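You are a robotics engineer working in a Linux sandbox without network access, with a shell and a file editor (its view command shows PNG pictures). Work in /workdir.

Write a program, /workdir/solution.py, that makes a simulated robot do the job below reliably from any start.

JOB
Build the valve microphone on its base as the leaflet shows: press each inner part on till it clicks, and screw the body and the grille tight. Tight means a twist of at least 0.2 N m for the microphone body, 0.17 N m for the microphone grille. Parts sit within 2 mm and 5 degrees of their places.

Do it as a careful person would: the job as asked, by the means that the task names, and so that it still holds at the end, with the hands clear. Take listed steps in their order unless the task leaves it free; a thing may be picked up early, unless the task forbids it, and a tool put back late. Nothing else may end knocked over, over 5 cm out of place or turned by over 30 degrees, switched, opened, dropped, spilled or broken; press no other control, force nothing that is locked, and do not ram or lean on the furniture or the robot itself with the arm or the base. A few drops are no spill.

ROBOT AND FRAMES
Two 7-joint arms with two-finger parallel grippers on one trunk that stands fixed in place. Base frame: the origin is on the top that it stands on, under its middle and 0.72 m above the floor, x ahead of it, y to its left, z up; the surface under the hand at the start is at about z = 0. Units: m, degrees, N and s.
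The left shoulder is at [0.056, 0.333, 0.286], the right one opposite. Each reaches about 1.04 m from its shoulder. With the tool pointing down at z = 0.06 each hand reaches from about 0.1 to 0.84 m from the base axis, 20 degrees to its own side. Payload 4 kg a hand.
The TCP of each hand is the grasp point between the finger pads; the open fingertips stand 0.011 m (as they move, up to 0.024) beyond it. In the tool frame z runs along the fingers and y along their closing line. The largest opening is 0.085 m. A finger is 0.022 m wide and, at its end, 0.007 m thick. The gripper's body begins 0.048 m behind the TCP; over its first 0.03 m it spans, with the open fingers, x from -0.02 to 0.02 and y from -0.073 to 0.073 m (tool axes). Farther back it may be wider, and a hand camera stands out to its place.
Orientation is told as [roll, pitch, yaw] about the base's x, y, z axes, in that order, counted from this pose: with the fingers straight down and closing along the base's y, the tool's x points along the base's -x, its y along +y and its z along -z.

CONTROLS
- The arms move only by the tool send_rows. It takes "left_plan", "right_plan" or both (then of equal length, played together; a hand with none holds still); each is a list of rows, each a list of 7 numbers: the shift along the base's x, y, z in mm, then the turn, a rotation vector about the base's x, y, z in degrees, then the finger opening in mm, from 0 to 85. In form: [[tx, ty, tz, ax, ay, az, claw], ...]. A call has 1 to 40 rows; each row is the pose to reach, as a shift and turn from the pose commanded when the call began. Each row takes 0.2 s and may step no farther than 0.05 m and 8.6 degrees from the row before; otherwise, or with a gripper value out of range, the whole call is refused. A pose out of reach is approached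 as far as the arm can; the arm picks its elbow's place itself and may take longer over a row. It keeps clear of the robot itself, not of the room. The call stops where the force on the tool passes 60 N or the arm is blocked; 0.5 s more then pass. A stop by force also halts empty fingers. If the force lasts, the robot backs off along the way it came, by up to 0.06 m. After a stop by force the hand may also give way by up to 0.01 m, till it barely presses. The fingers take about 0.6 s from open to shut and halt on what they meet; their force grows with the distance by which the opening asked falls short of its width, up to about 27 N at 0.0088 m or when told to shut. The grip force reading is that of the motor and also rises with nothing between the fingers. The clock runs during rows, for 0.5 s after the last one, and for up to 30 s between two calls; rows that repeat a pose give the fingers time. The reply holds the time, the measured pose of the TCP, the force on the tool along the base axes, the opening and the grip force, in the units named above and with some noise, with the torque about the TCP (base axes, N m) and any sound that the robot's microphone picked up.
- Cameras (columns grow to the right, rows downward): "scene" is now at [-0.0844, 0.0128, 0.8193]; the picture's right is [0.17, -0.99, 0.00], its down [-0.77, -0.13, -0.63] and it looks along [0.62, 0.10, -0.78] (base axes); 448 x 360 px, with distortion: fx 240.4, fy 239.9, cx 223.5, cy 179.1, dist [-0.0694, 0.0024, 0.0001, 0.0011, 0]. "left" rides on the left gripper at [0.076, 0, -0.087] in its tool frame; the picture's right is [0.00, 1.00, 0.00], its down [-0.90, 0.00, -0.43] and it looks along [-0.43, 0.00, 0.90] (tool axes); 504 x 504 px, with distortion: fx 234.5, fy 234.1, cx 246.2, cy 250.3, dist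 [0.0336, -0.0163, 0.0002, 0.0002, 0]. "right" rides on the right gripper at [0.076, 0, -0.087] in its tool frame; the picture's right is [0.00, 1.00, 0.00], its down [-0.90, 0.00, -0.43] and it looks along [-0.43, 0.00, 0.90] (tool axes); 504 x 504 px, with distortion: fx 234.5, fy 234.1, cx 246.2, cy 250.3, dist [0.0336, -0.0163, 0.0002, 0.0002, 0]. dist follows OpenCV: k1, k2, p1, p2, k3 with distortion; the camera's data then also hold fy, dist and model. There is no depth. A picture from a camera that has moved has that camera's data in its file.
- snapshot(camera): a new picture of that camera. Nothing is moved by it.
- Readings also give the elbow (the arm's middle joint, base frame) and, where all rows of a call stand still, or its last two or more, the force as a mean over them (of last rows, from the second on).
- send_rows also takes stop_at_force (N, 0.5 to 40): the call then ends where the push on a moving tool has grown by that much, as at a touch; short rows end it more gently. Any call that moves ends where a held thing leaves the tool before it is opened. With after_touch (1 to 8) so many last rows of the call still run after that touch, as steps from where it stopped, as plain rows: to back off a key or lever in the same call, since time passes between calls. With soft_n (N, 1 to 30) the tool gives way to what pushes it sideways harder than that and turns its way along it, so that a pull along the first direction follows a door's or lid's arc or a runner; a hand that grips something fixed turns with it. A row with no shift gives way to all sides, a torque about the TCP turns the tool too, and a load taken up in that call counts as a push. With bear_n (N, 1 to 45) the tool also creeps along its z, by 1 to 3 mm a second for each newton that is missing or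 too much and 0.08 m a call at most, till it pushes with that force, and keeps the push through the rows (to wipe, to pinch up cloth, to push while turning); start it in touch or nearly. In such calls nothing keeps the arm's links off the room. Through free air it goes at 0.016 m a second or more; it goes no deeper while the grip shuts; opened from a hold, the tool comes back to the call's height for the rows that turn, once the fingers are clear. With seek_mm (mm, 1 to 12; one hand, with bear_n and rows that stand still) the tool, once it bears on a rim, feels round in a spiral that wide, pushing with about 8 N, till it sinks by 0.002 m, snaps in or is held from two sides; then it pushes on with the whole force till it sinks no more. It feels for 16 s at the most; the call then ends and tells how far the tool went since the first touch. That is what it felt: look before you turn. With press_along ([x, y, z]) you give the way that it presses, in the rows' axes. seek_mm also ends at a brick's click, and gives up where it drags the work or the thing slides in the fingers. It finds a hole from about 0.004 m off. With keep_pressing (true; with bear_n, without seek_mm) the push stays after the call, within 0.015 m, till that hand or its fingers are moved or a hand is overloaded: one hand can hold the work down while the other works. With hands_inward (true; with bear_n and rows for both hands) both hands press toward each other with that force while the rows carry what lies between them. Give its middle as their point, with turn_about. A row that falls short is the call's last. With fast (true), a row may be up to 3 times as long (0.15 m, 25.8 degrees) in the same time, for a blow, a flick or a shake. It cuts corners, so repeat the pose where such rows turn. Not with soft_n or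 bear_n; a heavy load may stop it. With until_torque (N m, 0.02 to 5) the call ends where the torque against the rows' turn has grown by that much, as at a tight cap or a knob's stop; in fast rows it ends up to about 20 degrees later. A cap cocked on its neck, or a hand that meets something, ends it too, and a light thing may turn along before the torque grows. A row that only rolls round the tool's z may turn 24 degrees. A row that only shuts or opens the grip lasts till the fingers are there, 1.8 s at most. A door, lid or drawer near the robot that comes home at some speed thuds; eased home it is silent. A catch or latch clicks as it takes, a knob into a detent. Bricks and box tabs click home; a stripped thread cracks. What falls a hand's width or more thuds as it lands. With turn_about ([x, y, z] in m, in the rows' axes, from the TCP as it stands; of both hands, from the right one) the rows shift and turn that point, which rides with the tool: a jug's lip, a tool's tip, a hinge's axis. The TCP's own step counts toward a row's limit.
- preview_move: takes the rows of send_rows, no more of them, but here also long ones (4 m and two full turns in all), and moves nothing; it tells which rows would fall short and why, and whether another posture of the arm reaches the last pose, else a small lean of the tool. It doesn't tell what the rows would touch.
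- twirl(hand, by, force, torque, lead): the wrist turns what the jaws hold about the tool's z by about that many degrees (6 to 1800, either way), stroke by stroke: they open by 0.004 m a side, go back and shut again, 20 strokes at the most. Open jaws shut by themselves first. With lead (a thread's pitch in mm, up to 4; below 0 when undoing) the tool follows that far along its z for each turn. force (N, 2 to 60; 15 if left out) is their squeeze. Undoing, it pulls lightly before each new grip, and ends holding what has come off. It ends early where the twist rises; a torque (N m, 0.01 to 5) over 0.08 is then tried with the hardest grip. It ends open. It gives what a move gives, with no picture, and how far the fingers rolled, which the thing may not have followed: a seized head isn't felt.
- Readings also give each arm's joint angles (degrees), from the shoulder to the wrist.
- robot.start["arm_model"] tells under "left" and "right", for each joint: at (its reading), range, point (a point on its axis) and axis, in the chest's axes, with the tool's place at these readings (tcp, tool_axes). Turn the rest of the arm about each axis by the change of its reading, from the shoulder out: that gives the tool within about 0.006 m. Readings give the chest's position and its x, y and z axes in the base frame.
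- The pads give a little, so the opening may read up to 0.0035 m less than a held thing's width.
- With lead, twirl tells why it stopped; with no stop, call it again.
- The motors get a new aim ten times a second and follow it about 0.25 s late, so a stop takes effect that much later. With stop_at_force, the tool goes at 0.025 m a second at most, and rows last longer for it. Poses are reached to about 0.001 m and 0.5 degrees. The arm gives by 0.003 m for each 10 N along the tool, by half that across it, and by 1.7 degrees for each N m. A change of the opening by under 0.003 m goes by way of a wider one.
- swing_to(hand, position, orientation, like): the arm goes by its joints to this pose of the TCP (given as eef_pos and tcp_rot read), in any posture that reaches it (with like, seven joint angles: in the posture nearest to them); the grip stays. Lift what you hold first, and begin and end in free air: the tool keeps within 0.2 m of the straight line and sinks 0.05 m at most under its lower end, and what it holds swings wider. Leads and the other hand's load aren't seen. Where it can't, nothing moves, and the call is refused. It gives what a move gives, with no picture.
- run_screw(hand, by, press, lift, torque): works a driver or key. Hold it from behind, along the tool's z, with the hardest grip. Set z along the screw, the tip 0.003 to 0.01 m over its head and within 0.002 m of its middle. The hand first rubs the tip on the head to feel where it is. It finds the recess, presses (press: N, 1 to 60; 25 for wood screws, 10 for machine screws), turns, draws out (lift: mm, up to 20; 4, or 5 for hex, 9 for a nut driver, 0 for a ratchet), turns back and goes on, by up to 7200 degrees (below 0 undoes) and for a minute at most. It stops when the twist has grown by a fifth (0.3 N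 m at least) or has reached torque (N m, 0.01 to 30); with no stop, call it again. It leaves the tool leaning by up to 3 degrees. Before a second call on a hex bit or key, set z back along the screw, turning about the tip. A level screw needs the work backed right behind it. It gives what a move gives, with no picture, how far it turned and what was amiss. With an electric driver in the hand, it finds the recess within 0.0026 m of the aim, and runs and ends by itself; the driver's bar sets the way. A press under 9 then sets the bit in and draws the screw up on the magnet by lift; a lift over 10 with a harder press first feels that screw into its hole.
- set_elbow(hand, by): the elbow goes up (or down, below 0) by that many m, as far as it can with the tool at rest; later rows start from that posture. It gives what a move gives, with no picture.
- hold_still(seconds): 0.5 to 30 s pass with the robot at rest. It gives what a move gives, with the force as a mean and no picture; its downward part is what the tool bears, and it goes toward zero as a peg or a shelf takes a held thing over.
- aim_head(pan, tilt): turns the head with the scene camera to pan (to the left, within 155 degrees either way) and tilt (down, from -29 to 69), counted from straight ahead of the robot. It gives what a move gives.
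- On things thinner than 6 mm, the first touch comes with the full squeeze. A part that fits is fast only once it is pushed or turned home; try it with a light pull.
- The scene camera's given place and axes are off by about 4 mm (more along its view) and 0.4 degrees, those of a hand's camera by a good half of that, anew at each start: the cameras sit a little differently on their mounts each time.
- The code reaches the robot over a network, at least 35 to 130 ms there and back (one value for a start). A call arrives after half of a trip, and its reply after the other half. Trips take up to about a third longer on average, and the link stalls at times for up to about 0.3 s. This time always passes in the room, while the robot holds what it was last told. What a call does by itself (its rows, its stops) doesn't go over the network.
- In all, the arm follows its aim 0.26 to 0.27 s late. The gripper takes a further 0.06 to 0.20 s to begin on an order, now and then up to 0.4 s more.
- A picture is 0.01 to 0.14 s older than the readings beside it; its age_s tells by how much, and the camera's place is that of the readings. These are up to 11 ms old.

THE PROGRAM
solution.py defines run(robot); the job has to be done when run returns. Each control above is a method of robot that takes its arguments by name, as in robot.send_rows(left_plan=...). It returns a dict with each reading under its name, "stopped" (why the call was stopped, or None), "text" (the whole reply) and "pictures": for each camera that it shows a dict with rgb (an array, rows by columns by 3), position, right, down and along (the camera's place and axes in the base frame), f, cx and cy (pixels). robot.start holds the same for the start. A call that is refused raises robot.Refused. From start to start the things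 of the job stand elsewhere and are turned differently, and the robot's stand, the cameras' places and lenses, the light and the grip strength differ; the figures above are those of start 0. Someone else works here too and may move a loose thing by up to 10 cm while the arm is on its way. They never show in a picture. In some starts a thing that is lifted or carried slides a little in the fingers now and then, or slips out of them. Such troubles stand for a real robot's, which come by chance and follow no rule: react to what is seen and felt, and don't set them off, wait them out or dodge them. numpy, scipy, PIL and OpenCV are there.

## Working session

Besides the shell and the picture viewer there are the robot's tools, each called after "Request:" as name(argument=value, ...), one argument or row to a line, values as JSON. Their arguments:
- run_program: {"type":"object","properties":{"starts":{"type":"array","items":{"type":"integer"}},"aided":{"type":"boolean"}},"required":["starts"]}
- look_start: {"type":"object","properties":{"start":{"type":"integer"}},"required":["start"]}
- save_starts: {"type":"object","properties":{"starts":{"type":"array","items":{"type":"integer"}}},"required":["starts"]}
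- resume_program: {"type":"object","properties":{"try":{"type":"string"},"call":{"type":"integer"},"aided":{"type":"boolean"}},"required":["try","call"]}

Start 0 reads:
time_s: 0.0
left_eef_pos: [0.4421, 0.3168, 0.3118]
left_tcp_rot: [0.0, -0.1, 0.0]
left_wrist_force: [0.0, 0.1, 0.4]
left_moment: [-0.02, 0.0, 0.01]
left_opening: 0.0852
left_grasp_force: 0.0
left_joint angles: [-50.1, 30.2, -81.4, 92.3, 30.1, 83.6, 146.3]
left_elbow: [0.1844, 0.4925, 0.6555]
right_eef_pos: [0.3759, -0.0073, 0.2846]
right_tcp_rot: [0.0, 0.0, 0.0]
right_wrist_force: [0.5, 0.2, -0.5]
right_moment: [-0.03, -0.01, 0.0]
right_opening: 0.0853
right_grasp_force: 0.1
right_joint angles: [43.4, 20.9, -2.9, 84.9, 1.1, 74.3, 133.6]
right_elbow: [0.173, -0.2297, 0.6815]
chest position: [-0.0002, -0.0001, 0.2857]
chest axes: [[1.0, -0.0002, 0.0], [0.0002, 1.0, 0.0], [0.0, 0.0, 1.0]]
head pan, tilt: [9.6, 51.2]
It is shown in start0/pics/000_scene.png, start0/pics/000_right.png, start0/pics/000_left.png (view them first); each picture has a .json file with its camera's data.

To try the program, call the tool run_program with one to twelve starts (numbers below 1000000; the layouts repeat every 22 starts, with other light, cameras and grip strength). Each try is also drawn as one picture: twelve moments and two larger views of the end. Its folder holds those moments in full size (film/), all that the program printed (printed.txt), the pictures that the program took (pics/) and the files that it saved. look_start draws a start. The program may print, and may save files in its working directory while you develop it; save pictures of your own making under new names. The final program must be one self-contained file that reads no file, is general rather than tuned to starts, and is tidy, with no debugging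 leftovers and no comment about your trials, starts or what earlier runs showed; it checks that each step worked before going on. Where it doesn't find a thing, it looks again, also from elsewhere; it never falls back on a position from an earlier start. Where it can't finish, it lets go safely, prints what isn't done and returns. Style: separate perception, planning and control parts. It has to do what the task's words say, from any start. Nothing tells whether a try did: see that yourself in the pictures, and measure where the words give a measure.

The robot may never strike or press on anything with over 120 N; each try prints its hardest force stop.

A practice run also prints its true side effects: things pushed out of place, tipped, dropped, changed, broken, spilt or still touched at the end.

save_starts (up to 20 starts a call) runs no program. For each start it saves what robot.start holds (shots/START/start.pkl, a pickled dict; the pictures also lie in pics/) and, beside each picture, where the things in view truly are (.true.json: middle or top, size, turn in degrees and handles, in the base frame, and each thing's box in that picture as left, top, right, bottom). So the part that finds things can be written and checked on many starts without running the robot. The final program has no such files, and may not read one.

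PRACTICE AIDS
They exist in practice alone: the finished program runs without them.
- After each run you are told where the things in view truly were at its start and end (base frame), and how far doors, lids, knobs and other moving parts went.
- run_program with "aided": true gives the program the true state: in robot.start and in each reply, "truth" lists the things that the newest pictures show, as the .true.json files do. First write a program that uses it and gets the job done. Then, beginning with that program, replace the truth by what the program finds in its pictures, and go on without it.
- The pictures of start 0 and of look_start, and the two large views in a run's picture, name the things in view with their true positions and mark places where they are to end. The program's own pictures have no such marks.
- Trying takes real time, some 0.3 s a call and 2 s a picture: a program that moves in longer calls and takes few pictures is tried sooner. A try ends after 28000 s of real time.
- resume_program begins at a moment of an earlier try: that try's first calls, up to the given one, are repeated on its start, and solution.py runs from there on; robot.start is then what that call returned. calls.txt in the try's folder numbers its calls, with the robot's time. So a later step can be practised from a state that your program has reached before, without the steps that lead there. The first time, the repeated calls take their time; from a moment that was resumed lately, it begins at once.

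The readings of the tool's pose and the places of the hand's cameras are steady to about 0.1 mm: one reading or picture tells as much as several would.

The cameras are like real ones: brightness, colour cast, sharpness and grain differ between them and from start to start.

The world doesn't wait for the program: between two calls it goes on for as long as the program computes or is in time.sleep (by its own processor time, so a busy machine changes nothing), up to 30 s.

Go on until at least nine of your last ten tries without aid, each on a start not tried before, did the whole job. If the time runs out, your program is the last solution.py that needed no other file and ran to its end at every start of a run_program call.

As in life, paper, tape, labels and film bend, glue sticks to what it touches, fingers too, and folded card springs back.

```bash
cd /workdir; ls -laR . | head -50; cat start0/pics/*.json; nproc; free -g; python3 -c "import cv2, numpy, scipy; print(cv2.__version__, numpy.__version__, scipy.__version__)"; python3 --version; pip list 2>/dev/null
```

```text
.:
total 16
drwxr-xr-x  4 agent agent 4096 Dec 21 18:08 .
drwxr-xr-x 22 root  root  4096 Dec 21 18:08 ..
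drwxr-xr-x  2 agent agent 4096 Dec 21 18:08 pics
drwxr-xr-x  3 agent agent 4096 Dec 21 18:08 start0

./pics:
total 8
drwxr-xr-x 2 agent agent 4096 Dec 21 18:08 .
drwxr-xr-x 4 agent agent 4096 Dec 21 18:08 ..

./start0:
total 12
drwxr-xr-x 3 agent agent 4096 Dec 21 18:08 .
drwxr-xr-x 4 agent agent 4096 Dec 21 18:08 ..
drwxr-xr-x 2 agent agent 4096 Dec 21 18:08 pics

./start0/pics:
total 840
drwxr-xr-x 2 agent agent   4096 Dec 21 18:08 .
drwxr-xr-x 3 agent agent   4096 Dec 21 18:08 ..
-rw-r--r-- 1 agent agent    275 Jan  1  1970 000_left.json
-rw-r--r-- 1 agent agent 300868 Jan  1  1970 000_left.png
-rw-r--r-- 1 agent agent    275 Jan  1  1970 000_right.json
-rw-r--r-- 1 agent agent 296873 Jan  1  1970 000_right.png
-rw-r--r-- 1 agent agent    277 Jan  1  1970 000_scene.json
-rw-r--r-- 1 agent agent 234000 Jan  1  1970 000_scene.png
{"position": [0.3654, 0.3173, 0.3997], "right": [-0.0004, 1.0, -0.0007], "down": [0.9021, 0.0006, 0.4316], "along": [0.4316, -0.0004, -0.9021], "f": 234.5, "cx": 246.2, "cy": 250.3, "fy": 234.1, "dist": [0.0336, -0.0163, 0.0002, 0.0002, 0], "model": "radial", "age_s": 0.015}{"position": [0.3001, -0.007, 0.3715], "right": [0.0004, 1.0, -0.0002], "down": [0.9026, -0.0003, 0.4304], "along": [0.4304, -0.0003, -0.9026], "f": 234.5, "cx": 246.2, "cy": 250.3, "fy": 234.1, "dist": [0.0336, -0.0163, 0.0002, 0.0002, 0], "model": "radial", "age_s": 0.029}{"position": [-0.0844, 0.0128, 0.8193], "right": [0.1659, -0.9861, 0.0], "down": [-0.7689, -0.1294, -0.6261], "along": [0.6174, 0.1039, -0.7797], "f": 240.4, "cx": 223.5, "cy": 179.1, "fy": 239.9, "dist": [-0.0694, 0.0024, 0.0001, 0.0011, 0], "model": "radial", "age_s": 0.021}2
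               total        used        free      shared  buff/cache   available
Mem:               3           0           3           0           0           3
Swap:              0           0           0
4.12.0 2.3.5 1.16.1
Python 3.13.15
```

View /workdir/start0/pics/000_scene.png

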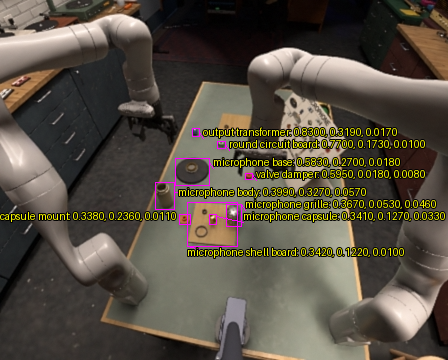

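View /workdir/start0/pics/000_right.png

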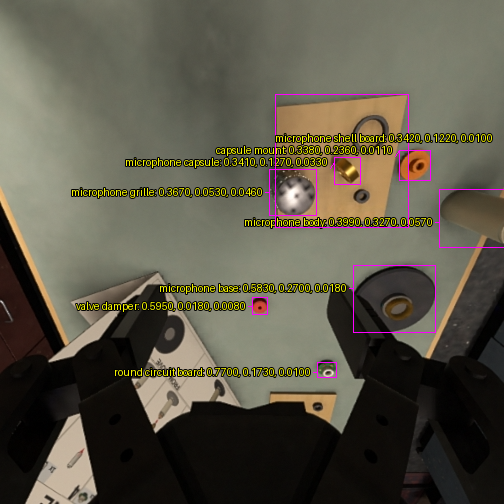

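View /workdir/start0/pics/000_left.png

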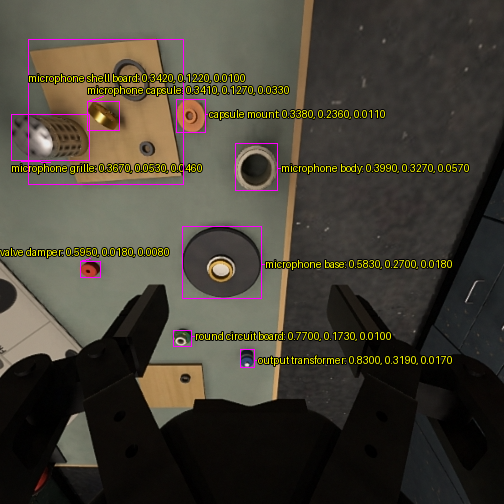

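Request:
save_starts(
  starts=[0,1,2,3,4,5,6,7,8,9,10,11,12,13,14,15,16,17,18,19],
)

```text
shots/0: start.pkl, pics/000_scene.true.json, pics/000_right.true.json, pics/000_left.true.json
shots/1: start.pkl, pics/000_scene.true.json, pics/000_right.true.json, pics/000_left.true.json
shots/2: start.pkl, pics/000_scene.true.json, pics/000_right.true.json, pics/000_left.true.json
shots/3: start.pkl, pics/000_scene.true.json, pics/000_right.true.json, pics/000_left.true.json
shots/4: start.pkl, pics/000_scene.true.json, pics/000_right.true.json, pics/000_left.true.json
shots/5: start.pkl, pics/000_scene.true.json, pics/000_right.true.json, pics/000_left.true.json
shots/6: start.pkl, pics/000_scene.true.json, pics/000_right.true.json, pics/000_left.true.json
shots/7: start.pkl, pics/000_scene.true.json, pics/000_right.true.json, pics/000_left.true.json
shots/8: start.pkl, pics/000_scene.true.json, pics/000_right.true.json, pics/000_left.true.json
shots/9: start.pkl, pics/000_scene.true.json, pics/000_right.true.json, pics/000_left.true.json
shots/10: start.pkl, pics/000_scene.true.json, pics/000_right.true.json, pics/000_left.true.json
shots/11: start.pkl, pics/000_scene.true.json, pics/000_right.true.json, pics/000_left.true.json
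shots/12: start.pkl, pics/000_scene.true.json, pics/000_right.true.json, pics/000_left.true.json
shots/13: start.pkl, pics/000_scene.true.json, pics/000_right.true.json, pics/000_left.true.json
shots/14: start.pkl, pics/000_scene.true.json, pics/000_right.true.json, pics/000_left.true.json
shots/15: start.pkl, pics/000_scene.true.json, pics/000_right.true.json, pics/000_left.true.json
shots/16: start.pkl, pics/000_scene.true.json, pics/000_right.true.json, pics/000_left.true.json
shots/17: start.pkl, pics/000_scene.true.json, pics/000_right.true.json, pics/000_left.true.json
shots/18: start.pkl, pics/000_scene.true.json, pics/000_right.true.json, pics/000_left.true.json
shots/19: start.pkl, pics/000_scene.true.json, pics/000_right.true.json, pics/000_left.true.json
```

```bash
cd /workdir; ls -R shots/0; cat shots/0/pics/*.true.json; python3 -c "
import pickle
s=pickle.load(open('shots/0/start.pkl','rb'))
for k,v in s.items():
    if k=='pictures':
        for c,p in v.items():
            print(c,{kk:(vv if kk!='rgb' else vv.shape) for kk,vv in p.items()})
    else: print(k,':',v)
"
```

```text
shots/0:
pics
start.pkl

shots/0/pics:
000_left.json
000_left.png
000_left.true.json
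000_right.json
000_right.png
000_right.true.json
000_scene.json
000_scene.png
000_scene.true.json
{"time_s": 0.0, "things": [{"name": "microphone base", "centre": [0.583, 0.27, 0.018], "size": [0.15, 0.15, 0.035], "yaw": -2.0, "tilt": 0, "foot_top_z": [0.0, 0.035], "box": [182, 226, 261, 298]}, {"name": "output transformer", "centre": [0.83, 0.319, 0.017], "size": [0.03, 0.03, 0.033], "yaw": -167.0, "tilt": 0, "foot_top_z": [0.0, 0.033], "box": [240, 349, 254, 367]}, {"name": "round circuit board", "centre": [0.77, 0.173, 0.01], "size": [0.041, 0.041, 0.02], "yaw": 152.0, "tilt": 0, "foot_top_z": [0.0, 0.02], "box": [173, 330, 191, 346]}, {"name": "valve damper", "centre": [0.595, 0.018, 0.008], "size": [0.029, 0.029, 0.015], "yaw": 131.0, "tilt": 0, "foot_top_z": [0.0, 0.015], "box": [80, 261, 100, 277]}, {"name": "microphone body", "centre": [0.399, 0.327, 0.057], "size": [0.052, 0.052, 0.113], "yaw": -36.0, "tilt": 0, "foot_top_z": [0.0, 0.113], "box": [235, 143, 277, 190]}, {"name": "capsule mount", "centre": [0.338, 0.236, 0.011], "size": [0.041, 0.041, 0.021], "yaw": 136.0, "tilt": 0, "foot_top_z": [0.0, 0.021], "box": [176, 99, 205, 132]}, {"name": "microphone capsule", "centre": [0.341, 0.127, 0.033], "size": [0.034, 0.014, 0.048], "yaw": 45.0, "tilt": 0, "foot_top_z": [0.009, 0.057], "box": [87, 101, 119, 130]}, {"name": "microphone grille", "centre": [0.367, 0.053, 0.046], "size": [0.052, 0.052, 0.074], "yaw": -142.0, "tilt": 0, "foot_top_z": [0.009, 0.084], "box": [11, 114, 89, 160]}, {"name": "microphone shell board", "centre": [0.342, 0.122, 0.01], "size": [0.17, 0.17, 0.019], "yaw": -176.0, "tilt": 0, "foot_top_z": [0.0, 0.019], "box": [28, 39, 183, 184]}]}{"time_s": 0.0, "things": [{"name": "microphone base", "centre": [0.583, 0.27, 0.018], "size": [0.15,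 0.15, 0.035], "yaw": -2.0, "tilt": 0, "foot_top_z": [0.0, 0.035], "box": [353, 265, 435, 332]}, {"name": "output transformer", "centre": [0.83, 0.319, 0.017], "size": [0.03, 0.03, 0.033], "yaw": -167.0, "tilt": 0, "foot_top_z": [0.0, 0.033]}, {"name": "round circuit board", "centre": [0.77, 0.173, 0.01], "size": [0.041, 0.041, 0.02], "yaw": 152.0, "tilt": 0, "foot_top_z": [0.0, 0.02], "box": [317, 362, 336, 377]}, {"name": "valve damper", "centre": [0.595, 0.018, 0.008], "size": [0.029, 0.029, 0.015], "yaw": 131.0, "tilt": 0, "foot_top_z": [0.0, 0.015], "box": [252, 297, 267, 314]}, {"name": "microphone body", "centre": [0.399, 0.327, 0.057], "size": [0.052, 0.052, 0.113], "yaw": -36.0, "tilt": 0, "foot_top_z": [0.0, 0.113], "box": [439, 189, 513, 247]}, {"name": "capsule mount", "centre": [0.338, 0.236, 0.011], "size": [0.041, 0.041, 0.021], "yaw": 136.0, "tilt": 0, "foot_top_z": [0.0, 0.021], "box": [399, 150, 430, 180]}, {"name": "microphone capsule", "centre": [0.341, 0.127, 0.033], "size": [0.034, 0.014, 0.048], "yaw": 45.0, "tilt": 0, "foot_top_z": [0.009, 0.057], "box": [334, 157, 360, 184]}, {"name": "microphone grille", "centre": [0.367, 0.053, 0.046], "size": [0.052, 0.052, 0.074], "yaw": -142.0, "tilt": 0, "foot_top_z": [0.009, 0.084], "box": [269, 169, 316, 215]}, {"name": "microphone shell board", "centre": [0.342, 0.122, 0.01], "size": [0.17, 0.17, 0.019], "yaw": -176.0, "tilt": 0, "foot_top_z": [0.0, 0.019], "box": [275, 94, 408, 227]}]}{"time_s": 0.0, "things": [{"name": "microphone base", "centre": [0.583, 0.27, 0.018], "size": [0.15, 0.15, 0.035], "yaw": -2.0, "tilt": 0, "foot_top_z": [0.0, 0.035], "box": [175, 158, 209, 185]}, {"name": "output transformer", "centre": [0.83, 0.319, 0.017], "size": [0.03, 0.03, 0.033], "yaw": -167.0, "tilt": 0, "foot_top_z":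 [0.0, 0.033], "box": [192, 128, 199, 136]}, {"name": "round circuit board", "centre": [0.77, 0.173, 0.01], "size": [0.041, 0.041, 0.02], "yaw": 152.0, "tilt": 0, "foot_top_z": [0.0, 0.02], "box": [217, 141, 225, 148]}, {"name": "valve damper", "centre": [0.595, 0.018, 0.008], "size": [0.029, 0.029, 0.015], "yaw": 131.0, "tilt": 0, "foot_top_z": [0.0, 0.015], "box": [245, 173, 252, 179]}, {"name": "microphone body", "centre": [0.399, 0.327, 0.057], "size": [0.052, 0.052, 0.113], "yaw": -36.0, "tilt": 0, "foot_top_z": [0.0, 0.113], "box": [155, 182, 174, 209]}, {"name": "capsule mount", "centre": [0.338, 0.236, 0.011], "size": [0.041, 0.041, 0.021], "yaw": 136.0, "tilt": 0, "foot_top_z": [0.0, 0.021], "box": [179, 214, 190, 224]}, {"name": "microphone capsule", "centre": [0.341, 0.127, 0.033], "size": [0.034, 0.014, 0.048], "yaw": 45.0, "tilt": 0, "foot_top_z": [0.009, 0.057], "box": [209, 214, 216, 224]}, {"name": "microphone grille", "centre": [0.367, 0.053, 0.046], "size": [0.052, 0.052, 0.074], "yaw": -142.0, "tilt": 0, "foot_top_z": [0.009, 0.084], "box": [226, 204, 241, 226]}, {"name": "microphone shell board", "centre": [0.342, 0.122, 0.01], "size": [0.17, 0.17, 0.019], "yaw": -176.0, "tilt": 0, "foot_top_z": [0.0, 0.019], "box": [187, 202, 237, 246]}]}stopped : None
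text : time_s: 0.0
left_eef_pos: [0.4421, 0.3168, 0.3118]
left_tcp_rot: [0.0, -0.1, 0.0]
left_wrist_force: [0.0, 0.1, 0.4]
left_moment: [-0.02, 0.0, 0.01]
left_opening: 0.0852
left_grasp_force: 0.0
left_joint angles: [-50.1, 30.2, -81.4, 92.3, 30.1, 83.6, 146.3]
left_elbow: [0.1844, 0.4925, 0.6555]
right_eef_pos: [0.3759, -0.0073, 0.2846]
right_tcp_rot: [0.0, 0.0, 0.0]
right_wrist_force: [0.5, 0.2, -0.5]
right_moment: [-0.03, -0.01, 0.0]
right_opening: 0.0853
right_grasp_force: 0.1
right_joint angles: [43.4, 20.9, -2.9, 84.9, 1.1, 74.3, 133.6]
right_elbow: [0.173, -0.2297, 0.6815]
chest position: [-0.0002, -0.0001, 0.2857]
chest axes: [[1.0, -0.0002, 0.0], [0.0002, 1.0, 0.0], [0.0, 0.0, 1.0]]
head pan, tilt: [9.6, 51.2]
time_s : 0.0
left_eef_pos : [0.4421, 0.3168, 0.3118]
left_tcp_rot : [0.0, -0.1, 0.0]
left_wrist_force : [0.0, 0.1, 0.4]
left_moment : [-0.02, 0.0, 0.01]
left_opening : 0.0852
left_grasp_force : 0.0
left_joint angles : [-50.1, 30.2, -81.4, 92.3, 30.1, 83.6, 146.3]
left_elbow : [0.1844, 0.4925, 0.6555]
right_eef_pos : [0.3759, -0.0073, 0.2846]
right_tcp_rot : [0.0, 0.0, 0.0]
right_wrist_force : [0.5, 0.2, -0.5]
right_moment : [-0.03, -0.01, 0.0]
right_opening : 0.0853
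right_grasp_force : 0.1
right_joint angles : [43.4, 20.9, -2.9, 84.9, 1.1, 74.3, 133.6]
right_elbow : [0.173, -0.2297, 0.6815]
chest position : [-0.0002, -0.0001, 0.2857]
chest axes : [[1.0, -0.0002, 0.0], [0.0002, 1.0, 0.0], [0.0, 0.0, 1.0]]
head pan, tilt : [9.6, 51.2]
scene {'position': array([-0.0844,  0.0128,  0.8193]), 'right': array([ 0.1659, -0.9861,  0.    ]), 'down': array([-0.7689, -0.1294, -0.6261]), 'along': array([ 0.6174,  0.1039, -0.7797]), 'f': 240.4, 'cx': 223.5, 'cy': 179.1, 'fy': 239.9, 'dist': array([-0.0694,  0.0024,  0.0001,  0.0011,  0.    ]), 'model': 'radial', 'age_s': 0.021, 'rgb': (360, 448, 3)}
right {'position': array([ 0.3001, -0.007 ,  0.3715]), 'right': array([ 4.e-04,  1.e+00, -2.e-04]), 'down': array([ 9.026e-01, -3.000e-04,  4.304e-01]), 'along': array([ 4.304e-01, -3.000e-04, -9.026e-01]), 'f': 234.5, 'cx': 246.2, 'cy': 250.3, 'fy': 234.1, 'dist': array([ 0.0336, -0.0163,  0.0002,  0.0002,  0.    ]), 'model': 'radial', 'age_s': 0.029, 'rgb': (504, 504, 3)}
left {'position': array([0.3654, 0.3173, 0.3997]), 'right': array([-4.e-04,  1.e+00, -7.e-04]), 'down': array([9.021e-01, 6.000e-04, 4.316e-01]), 'along': array([ 4.316e-01, -4.000e-04, -9.021e-01]), 'f': 234.5, 'cx': 246.2, 'cy': 250.3, 'fy': 234.1, 'dist': array([ 0.0336, -0.0163,  0.0002,  0.0002,  0.    ]), 'model': 'radial', 'age_s': 0.015, 'rgb': (504, 504, 3)}
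arm_model : {'left': {'at': [-50.08, 30.24, -81.44, 92.29, 30.1, 83.63, 146.31], 'range': [[-175.0, 175.0], [-126.0, 126.0], [-175.0, 175.0], [2.0, 145.0], [-175.0, 175.0], [-117.0, 117.0], [-175.0, 175.0]], 'point': [[0.06, 0.33, -0.1283], [0.0559, 0.3334, 0.0], [0.119, 0.4188, 0.1818], [0.1842, 0.4953, 0.3667], [0.3539, 0.3757, 0.3471], [0.4414, 0.3172, 0.3355], [0.4416, 0.317, 0.168]], 'axis': [[0.0, 0.0, -1.0], [-0.7669, 0.6417, 0.0], [0.3232, 0.3863, 0.8639], [0.434, 0.7507, -0.498], [0.8274, -0.5509, -0.1094], [0.5543, 0.8323, 0.0005], [0.0015, -0.0004, -1.0]], 'slides': [False, False, False, False, False, False, False], 'tcp': [0.4418, 0.3169, 0.026], 'tool_axes': [[-1.0, -0.0005, -0.0015], [-0.0005, 1.0, -0.0004], [0.0015, -0.0004, -1.0]]}, 'right': {'at': [43.41, 20.85, -2.9, 84.88, 1.07, 74.28, 133.58], 'range': [[-175.0, 175.0], [-126.0, 126.0], [-175.0, 175.0], [2.0, 145.0], [-175.0, 175.0], [-117.0, 117.0], [-175.0, 175.0]], 'point': [[0.06, -0.33, -0.1283], [0.0637, -0.3339, 0.0], [0.1225, -0.2871, 0.1966], [0.1723, -0.2312, 0.3933], [0.306, -0.0814, 0.337], [0.3762, -0.0074, 0.3084], [0.3761, -0.0073, 0.1409]], 'axis': [[0.0, 0.0, 1.0], [-0.6872, 0.7264, 0.0], [-0.2586, -0.2446, -0.9345], [-0.7207, 0.693, 0.018], [-0.6637, -0.6973, 0.2707], [-0.7243, 0.6895, 0.0], [-0.0002, -0.0001, 1.0]], 'slides': [False, False, False, False, False, False, False], 'tcp': [0.3761, -0.0073, -0.0011], 'tool_axes': [[-1.0, 0.0001, -0.0002], [0.0001, 1.0, 0.0001], [0.0002, 0.0001, -1.0]]}}
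```

```bash
cd /workdir; mkdir -p tools view; cat > tools/mont.py <<'EOF'
import sys, cv2, numpy as np
def mont(paths, cols, scale=1.0, out='view/m.png', labels=None):
    ims=[cv2.imread(p) if isinstance(p,str) else p for p in paths]
    h=max(i.shape[0] for i in ims); w=max(i.shape[1] for i in ims)
    rows=(len(ims)+cols-1)//cols
    M=np.zeros((rows*h,cols*w,3),np.uint8)
    for k,i in enumerate(ims):
        r,c=divmod(k,cols); M[r*h:r*h+i.shape[0],c*w:c*w+i.shape[1]]=i
        cv2.putText(M,str(labels[k] if labels else k),(c*w+3,r*h+14),0,0.5,(0,255,255),1)
    if scale!=1: M=cv2.resize(M,None,fx=scale,fy=scale,interpolation=cv2.INTER_CUBIC if scale>1 else cv2.INTER_AREA)
    cv2.imwrite(out,M)
if __name__=='__main__':
    mont(sys.argv[4:],int(sys.argv[1]),float(sys.argv[2]),sys.argv[3])
EOF
python3 tools/mont.py 4 1 view/s0.png shots/{0,1,2,3,4,5,6,7,8,9,10,11}/pics/000_scene.png
python3 tools/mont.py 4 1 view/s1.png shots/{12,13,14,15,16,17,18,19}/pics/000_scene.png
python3 - <<'EOF'
import json,pickle
for s in range(20):
    T={}
    for c in ['scene','left','right']:
        for t in json.load(open(f'shots/{s}/pics/000_{c}.true.json'))['things']: T[t['name']]=t
    st=pickle.load(open(f'shots/{s}/start.pkl','rb'))
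    print('==',s,st['left_eef_pos'],st['left_tcp_rot'],st['right_eef_pos'],st['right_tcp_rot'],st['head pan, tilt'])
    if s<6:
      for n,t in T.items(): print('   ',n,t['centre'],t['size'],t['yaw'],t['tilt'],t['foot_top_z'],[k for k in t if k not in ('name','centre','size','yaw','tilt','foot_top_z','box')])
EOF
```

```text
== 0 [0.4421, 0.3168, 0.3118] [0.0, -0.1, 0.0] [0.3759, -0.0073, 0.2846] [0.0, 0.0, 0.0] [9.6, 51.2]
    microphone base [0.583, 0.27, 0.018] [0.15, 0.15, 0.035] -2.0 0 [0.0, 0.035] []
    output transformer [0.83, 0.319, 0.017] [0.03, 0.03, 0.033] -167.0 0 [0.0, 0.033] []
    round circuit board [0.77, 0.173, 0.01] [0.041, 0.041, 0.02] 152.0 0 [0.0, 0.02] []
    valve damper [0.595, 0.018, 0.008] [0.029, 0.029, 0.015] 131.0 0 [0.0, 0.015] []
    microphone body [0.399, 0.327, 0.057] [0.052, 0.052, 0.113] -36.0 0 [0.0, 0.113] []
    capsule mount [0.338, 0.236, 0.011] [0.041, 0.041, 0.021] 136.0 0 [0.0, 0.021] []
    microphone capsule [0.341, 0.127, 0.033] [0.034, 0.014, 0.048] 45.0 0 [0.009, 0.057] []
    microphone grille [0.367, 0.053, 0.046] [0.052, 0.052, 0.074] -142.0 0 [0.009, 0.084] []
    microphone shell board [0.342, 0.122, 0.01] [0.17, 0.17, 0.019] -176.0 0 [0.0, 0.019] []
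== 1 [0.504, 0.4843, 0.2951] [0.0, 0.0, 0.0] [0.3743, -0.0381, 0.2754] [0.0, 0.0, 0.0] [19.2, 56.6]
    microphone base [0.489, 0.2, 0.018] [0.15, 0.15, 0.035] 112.0 0 [0.0, 0.035] []
    output transformer [0.667, 0.131, 0.017] [0.03, 0.03, 0.033] -173.0 0 [0.0, 0.033] []
    round circuit board [0.748, 0.176, 0.019] [0.041, 0.041, 0.02] -156.0 0 [0.009, 0.029] []
    microphone valve [0.799, 0.278, 0.027] [0.021, 0.021, 0.053] 128.0 0 [0.0, 0.053] []
    valve damper [0.944, 0.135, 0.008] [0.029, 0.029, 0.015] -37.0 0 [0.0, 0.015] []
    microphone body [0.394, 0.049, 0.057] [0.052, 0.052, 0.113] -35.0 0 [0.0, 0.113] []
    capsule mount [0.264, 0.019, 0.011] [0.041, 0.041, 0.021] -77.0 0 [0.0, 0.021] []
    microphone capsule [0.31, 0.19, 0.024] [0.034, 0.014, 0.048] -113.0 0 [0.0, 0.048] []
    microphone grille [0.201, 0.281, 0.037] [0.052, 0.052, 0.074] 111.0 0 [0.0, 0.075] []
    microphone leaflet [0.609, -0.194, 0.133] [0.42, 0.193, 0.265] 179.0 0 [0.0, 0.265] []
    microphone shell board [0.219, 0.126, 0.01] [0.17, 0.17, 0.019] 180.0 0 [0.0, 0.019] []
== 2 [0.4569, 0.0524, 0.2694] [0.0, 0.0, 0.0] [0.4611, -0.2875, 0.2576] [0.0, -0.1, -0.1] [-16.4, 47.8]
    microphone base [0.575, -0.097, 0.018] [0.15, 0.15, 0.035] -174.0 0 [0.0, 0.035] []
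    output transformer [0.457, -0.514, 0.017] [0.03, 0.03, 0.033] 119.0 0 [0.0, 0.033] []
    round circuit board [0.453, -0.415, 0.019] [0.041, 0.041, 0.02] -72.0 0 [0.009, 0.029] []
    microphone valve [0.456, -0.25, 0.027] [0.021, 0.021, 0.053] -173.0 0 [0.0, 0.053] []
    valve damper [0.386, -0.416, 0.012] [0.029, 0.029, 0.015] -110.0 19 [-0.001, 0.025] []
    microphone body [0.349, 0.029, 0.057] [0.052, 0.052, 0.113] 134.0 0 [0.0, 0.113] []
    capsule mount [0.46, 0.152, 0.02] [0.041, 0.041, 0.021] -11.0 0 [0.009, 0.03] []
    microphone capsule [0.341, 0.255, 0.024] [0.034, 0.014, 0.048] 56.0 0 [0.0, 0.048] []
    microphone grille [0.595, 0.158, 0.037] [0.052, 0.052, 0.074] -87.0 0 [0.0, 0.075] []
    microphone insides board [0.48, -0.39, 0.009] [0.16, 0.16, 0.017] 90.0 0 [0.0, 0.017] []
    microphone shell board [0.48, 0.23, 0.01] [0.17, 0.17, 0.019] 90.0 0 [0.0, 0.019] []
    microphone leaflet [0.178, -0.045, 0.133] [0.42, 0.193, 0.265] 86.0 0 [0.0, 0.265] []
== 3 [0.4025, 0.4433, 0.2957] [0.0, 0.0, 0.0] [0.4511, 0.0903, 0.2515] [0.0, 0.0, 0.0] [10.5, 63.5]
    microphone base [0.189, 0.127, 0.018] [0.15, 0.15, 0.035] 25.0 0 [0.0, 0.035] []
    output transformer [0.184, 0.501, 0.015] [0.03, 0.03, 0.033] -5.0 90 [-0.003, 0.032] []
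    round circuit board [0.311, 0.526, 0.01] [0.041, 0.041, 0.02] 38.0 0 [0.0, 0.02] []
    microphone valve [0.177, 0.315, 0.036] [0.021, 0.021, 0.053] -105.0 0 [0.009, 0.062] []
    valve damper [0.13, 0.272, 0.008] [0.029, 0.029, 0.015] 161.0 0 [0.0, 0.015] []
    microphone body [0.297, -0.253, 0.066] [0.052, 0.052, 0.113] 39.0 0 [0.009, 0.122] []
    capsule mount [0.076, -0.237, 0.011] [0.041, 0.041, 0.021] 46.0 0 [0.0, 0.021] []
    microphone capsule [0.143, -0.347, 0.024] [0.034, 0.014, 0.048] 100.0 0 [0.0, 0.048] []
    microphone grille [0.224, -0.037, 0.037] [0.052, 0.052, 0.074] 171.0 0 [0.0, 0.075] []
    microphone leaflet [0.547, 0.13, 0.133] [0.42, 0.193, 0.265] -95.0 0 [0.0, 0.265] []
    microphone insides board [0.22, 0.39, 0.009] [0.16, 0.16, 0.017] -90.0 0 [0.0, 0.017] []
== 4 [0.4737, 0.2667, 0.2557] [0.0, -0.1, 0.0] [0.4364, -0.145, 0.2434] [0.0, 0.0, 0.0] [-1.6, 59.1]
    microphone base [0.509, -0.021, 0.018] [0.15, 0.15, 0.035] 67.0 0 [0.0, 0.035] []
    output transformer [0.276, -0.249, 0.02] [0.03, 0.03, 0.033] -29.0 22 [-0.002, 0.042] []
    round circuit board [0.12, -0.141, 0.014] [0.041, 0.041, 0.02] 47.0 35 [-0.008, 0.036] []
    microphone valve [0.331, -0.225, 0.027] [0.021, 0.021, 0.053] -24.0 0 [0.0, 0.053] []
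    valve damper [0.402, 0.086, 0.008] [0.029, 0.029, 0.015] -63.0 0 [0.0, 0.015] []
    microphone body [0.684, 0.264, 0.066] [0.052, 0.052, 0.113] -41.0 0 [0.009, 0.122] []
    capsule mount [0.699, 0.182, 0.02] [0.041, 0.041, 0.021] -58.0 0 [0.009, 0.03] []
    microphone capsule [0.461, 0.201, 0.024] [0.034, 0.014, 0.048] -28.0 0 [0.0, 0.048] []
    microphone grille [0.538, 0.165, 0.037] [0.052, 0.052, 0.074] 148.0 0 [0.0, 0.075] []
    microphone leaflet [0.224, 0.207, 0.133] [0.42, 0.193, 0.265] 44.0 0 [0.0, 0.265] []
    microphone insides board [0.239, -0.15, 0.009] [0.16, 0.16, 0.017] 44.0 0 [0.0, 0.017] []
    microphone shell board [0.692, 0.263, 0.01] [0.17, 0.17, 0.019] 27.0 0 [0.0, 0.019] []
== 5 [0.5741, 0.3853, 0.2504] [0.0, 0.0, 0.0] [0.3674, -0.0812, 0.3497] [0.0, 0.0, 0.0] [3.6, 52.6]
    microphone base [0.473, 0.116, 0.018] [0.15, 0.15, 0.035] 177.0 0 [0.0, 0.035] []
    output transformer [0.272, -0.142, 0.026] [0.03, 0.03, 0.033] -62.0 0 [0.009, 0.042] []
    round circuit board [0.371, 0.005, 0.01] [0.041, 0.041, 0.02] 123.0 0 [0.0, 0.02] []
    microphone valve [0.298, 0.079, 0.027] [0.021, 0.021, 0.053] -143.0 0 [0.0, 0.053] []
    valve damper [0.482, -0.206, 0.008] [0.029, 0.029, 0.015] 127.0 0 [0.0, 0.015] []
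    microphone body [0.8, 0.233, 0.057] [0.052, 0.052, 0.113] -20.0 0 [0.0, 0.113] []
    capsule mount [0.794, 0.377, 0.015] [0.041, 0.041, 0.021] 31.0 18 [-0.003, 0.033] []
    microphone capsule [0.675, 0.129, 0.024] [0.034, 0.014, 0.048] 92.0 0 [0.0, 0.048] []
    microphone grille [0.627, 0.204, 0.037] [0.052, 0.052, 0.074] 66.0 0 [0.0, 0.075] []
    microphone shell board [0.703, 0.324, 0.01] [0.17, 0.17, 0.019] 47.0 0 [0.0, 0.019] []
    microphone leaflet [0.279, 0.283, 0.133] [0.42, 0.193, 0.265] 51.0 0 [0.0, 0.265] []
    microphone insides board [0.246, -0.147, 0.009] [0.16, 0.16, 0.017] 37.0 0 [0.0, 0.017] []
== 6 [0.4483, 0.3078, 0.2543] [0.0, -0.1, 0.0] [0.3762, -0.0121, 0.2928] [0.0, 0.0, 0.0] [14.4, 58.0]
== 7 [0.5378, 0.0788, 0.3161] [0.0, 0.0, 0.0] [0.511, -0.4008, 0.3202] [0.0, -0.1, 0.0] [-4.6, 64.9]
== 8 [0.543, 0.378, 0.2589] [0.0, 0.0, 0.0] [0.375, -0.0291, 0.3141] [0.0, 0.0, 0.0] [13.3, 53.4]
== 9 [0.4857, 0.4449, 0.308] [0.0, 0.0, 0.0] [0.4531, -0.0779, 0.3319] [0.0, 0.0, 0.0] [12.0, 48.1]
== 10 [0.3708, 0.2713, 0.3338] [0.0, -0.1, 0.0] [0.4485, -0.1016, 0.2904] [0.0, 0.0, 0.0] [20.9, 58.9]
== 11 [0.4987, 0.2156, 0.2933] [0.0, 0.0, 0.0] [0.4901, -0.2346, 0.2988] [0.0, 0.0, -0.1] [7.5, 50.6]
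== 12 [0.4347, 0.1501, 0.2991] [0.0, 0.0, 0.0] [0.4644, -0.2826, 0.2899] [0.0, 0.0, 0.0] [13.1, 62.7]
== 13 [0.5406, 0.0548, 0.3369] [0.0, 0.0, 0.0] [0.4486, -0.3066, 0.2849] [0.0, 0.0, 0.0] [-5.6, 63.9]
== 14 [0.4732, 0.4115, 0.2525] [0.0, 0.0, 0.0] [0.3759, -0.0171, 0.2776] [0.0, 0.0, 0.0] [10.6, 52.3]
== 15 [0.4521, -0.0843, 0.3312] [0.0, 0.0, 0.0] [0.3754, -0.4815, 0.3279] [0.0, 0.0, 0.0] [-25.2, 62.8]
== 16 [0.3918, 0.241, 0.2963] [0.0, 0.0, 0.0] [0.4499, -0.0947, 0.2433] [0.0, 0.0, 0.0] [3.2, 55.4]
== 17 [0.4384, 0.416, 0.3467] [0.0, 0.0, 0.0] [0.3762, -0.0074, 0.2595] [0.0, 0.0, 0.0] [6.2, 56.5]
== 18 [0.4549, 0.4317, 0.2503] [0.0, 0.0, 0.0] [0.3762, 0.0005, 0.2498] [0.0, 0.0, 0.0] [20.4, 62.5]
== 19 [0.4692, 0.2743, 0.2723] [0.0, 0.0, 0.0] [0.3632, -0.0983, 0.348] [0.0, 0.0, 0.0] [8.0, 54.0]
```

View /workdir/view/s0.png

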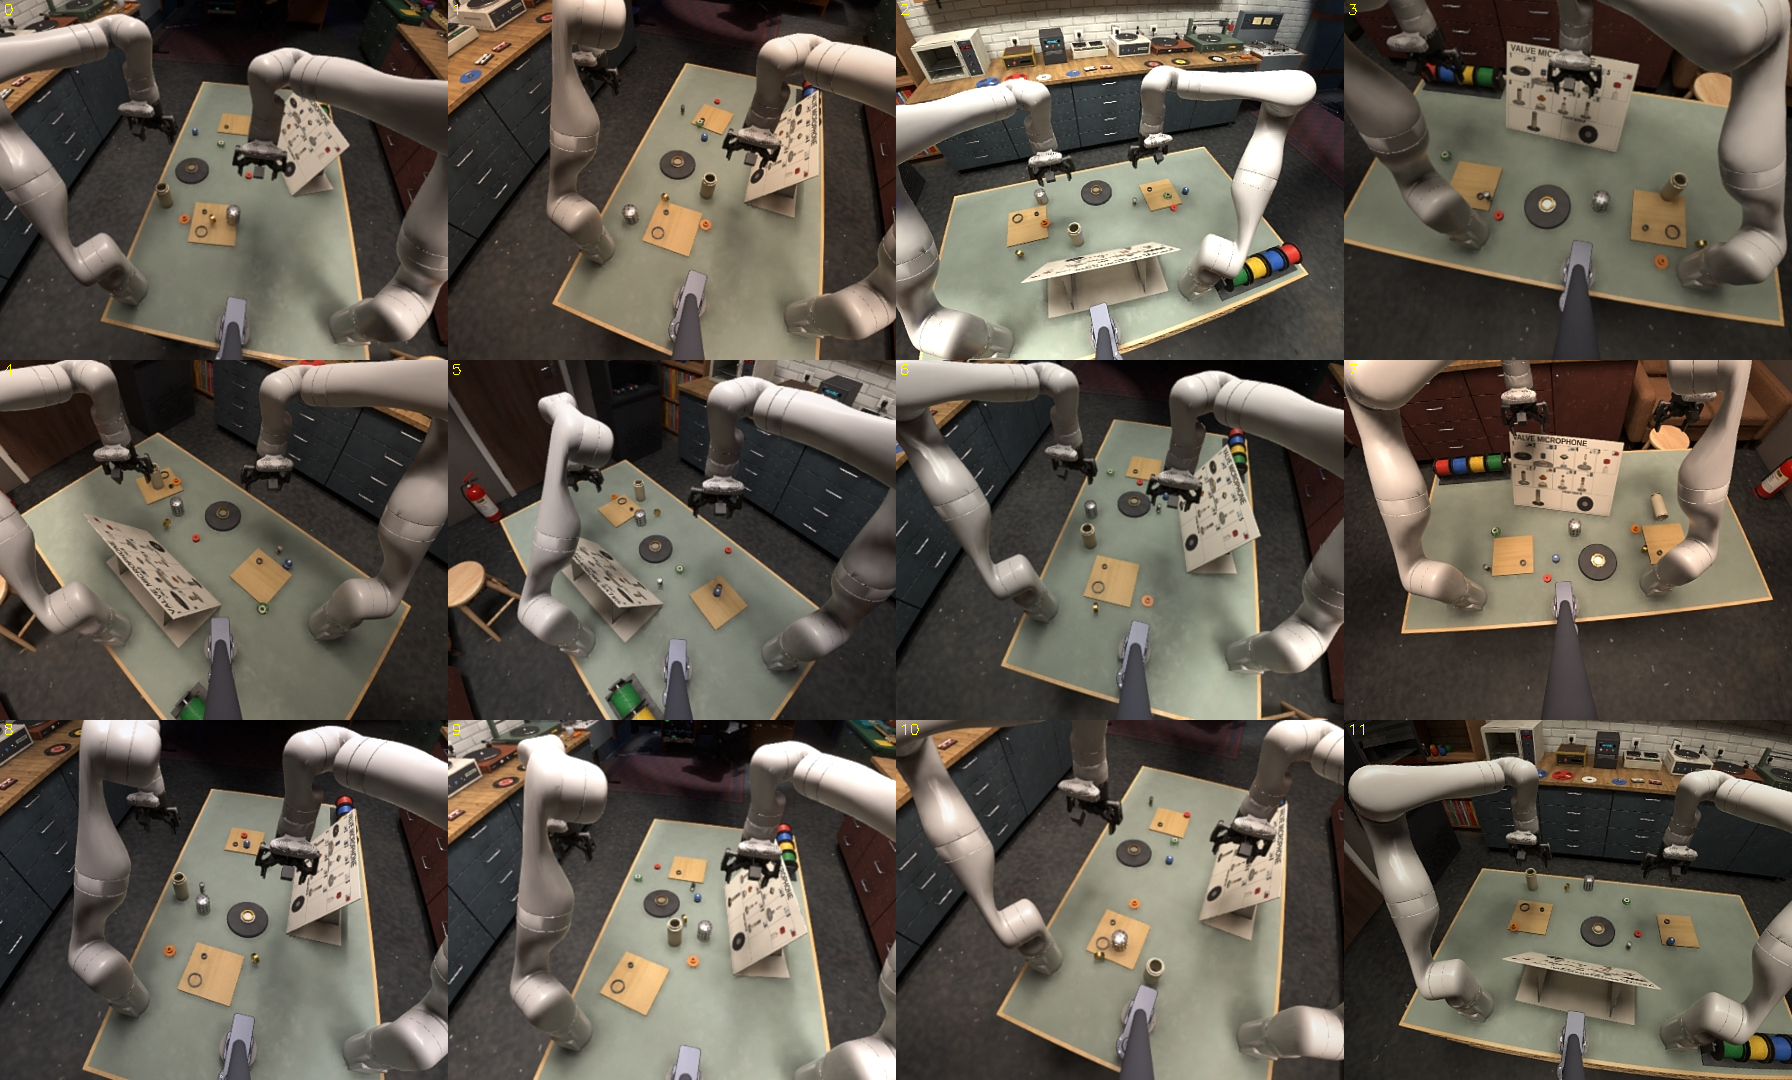

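View /workdir/view/s1.png

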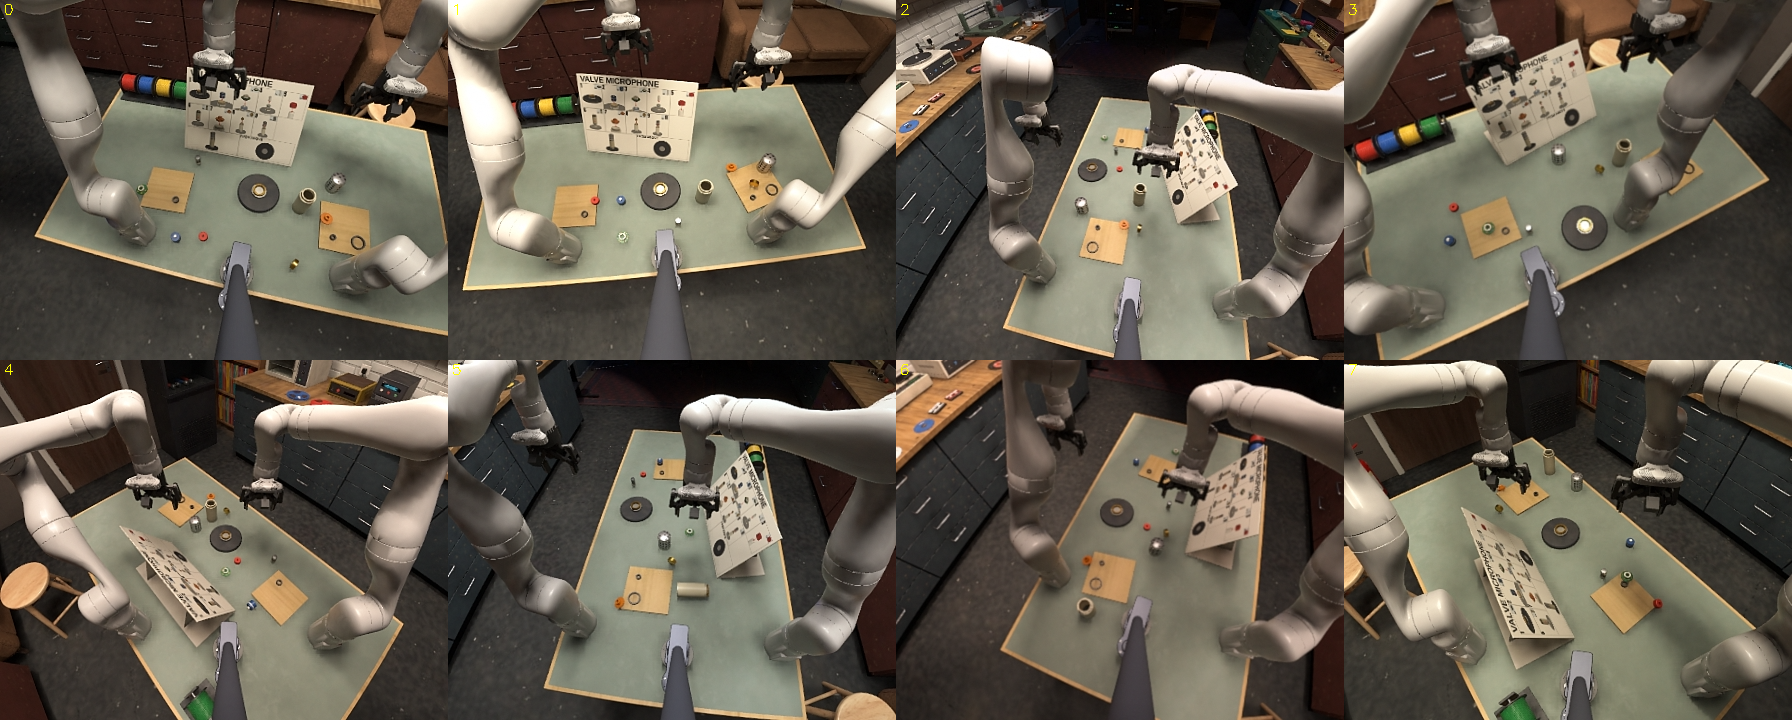

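Request:
save_starts(
  starts=[20,21,22,23,24,25,26,27,28,29,30,31,32,33,34,35,36,37,38,39],
)

```text
shots/20: start.pkl, pics/000_scene.true.json, pics/000_right.true.json, pics/000_left.true.json
shots/21: start.pkl, pics/000_scene.true.json, pics/000_right.true.json, pics/000_left.true.json
shots/22: start.pkl, pics/000_scene.true.json, pics/000_right.true.json, pics/000_left.true.json
shots/23: start.pkl, pics/000_scene.true.json, pics/000_right.true.json, pics/000_left.true.json
shots/24: start.pkl, pics/000_scene.true.json, pics/000_right.true.json, pics/000_left.true.json
shots/25: start.pkl, pics/000_scene.true.json, pics/000_right.true.json, pics/000_left.true.json
shots/26: start.pkl, pics/000_scene.true.json, pics/000_right.true.json, pics/000_left.true.json
shots/27: start.pkl, pics/000_scene.true.json, pics/000_right.true.json, pics/000_left.true.json
shots/28: start.pkl, pics/000_scene.true.json, pics/000_right.true.json, pics/000_left.true.json
shots/29: start.pkl, pics/000_scene.true.json, pics/000_right.true.json, pics/000_left.true.json
shots/30: start.pkl, pics/000_scene.true.json, pics/000_right.true.json, pics/000_left.true.json
shots/31: start.pkl, pics/000_scene.true.json, pics/000_right.true.json, pics/000_left.true.json
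shots/32: start.pkl, pics/000_scene.true.json, pics/000_right.true.json, pics/000_left.true.json
shots/33: start.pkl, pics/000_scene.true.json, pics/000_right.true.json, pics/000_left.true.json
shots/34: start.pkl, pics/000_scene.true.json, pics/000_right.true.json, pics/000_left.true.json
shots/35: start.pkl, pics/000_scene.true.json, pics/000_right.true.json, pics/000_left.true.json
shots/36: start.pkl, pics/000_scene.true.json, pics/000_right.true.json, pics/000_left.true.json
shots/37: start.pkl, pics/000_scene.true.json, pics/000_right.true.json, pics/000_left.true.json
shots/38: start.pkl, pics/000_scene.true.json, pics/000_right.true.json, pics/000_left.true.json
shots/39: start.pkl, pics/000_scene.true.json, pics/000_right.true.json, pics/000_left.true.json
```

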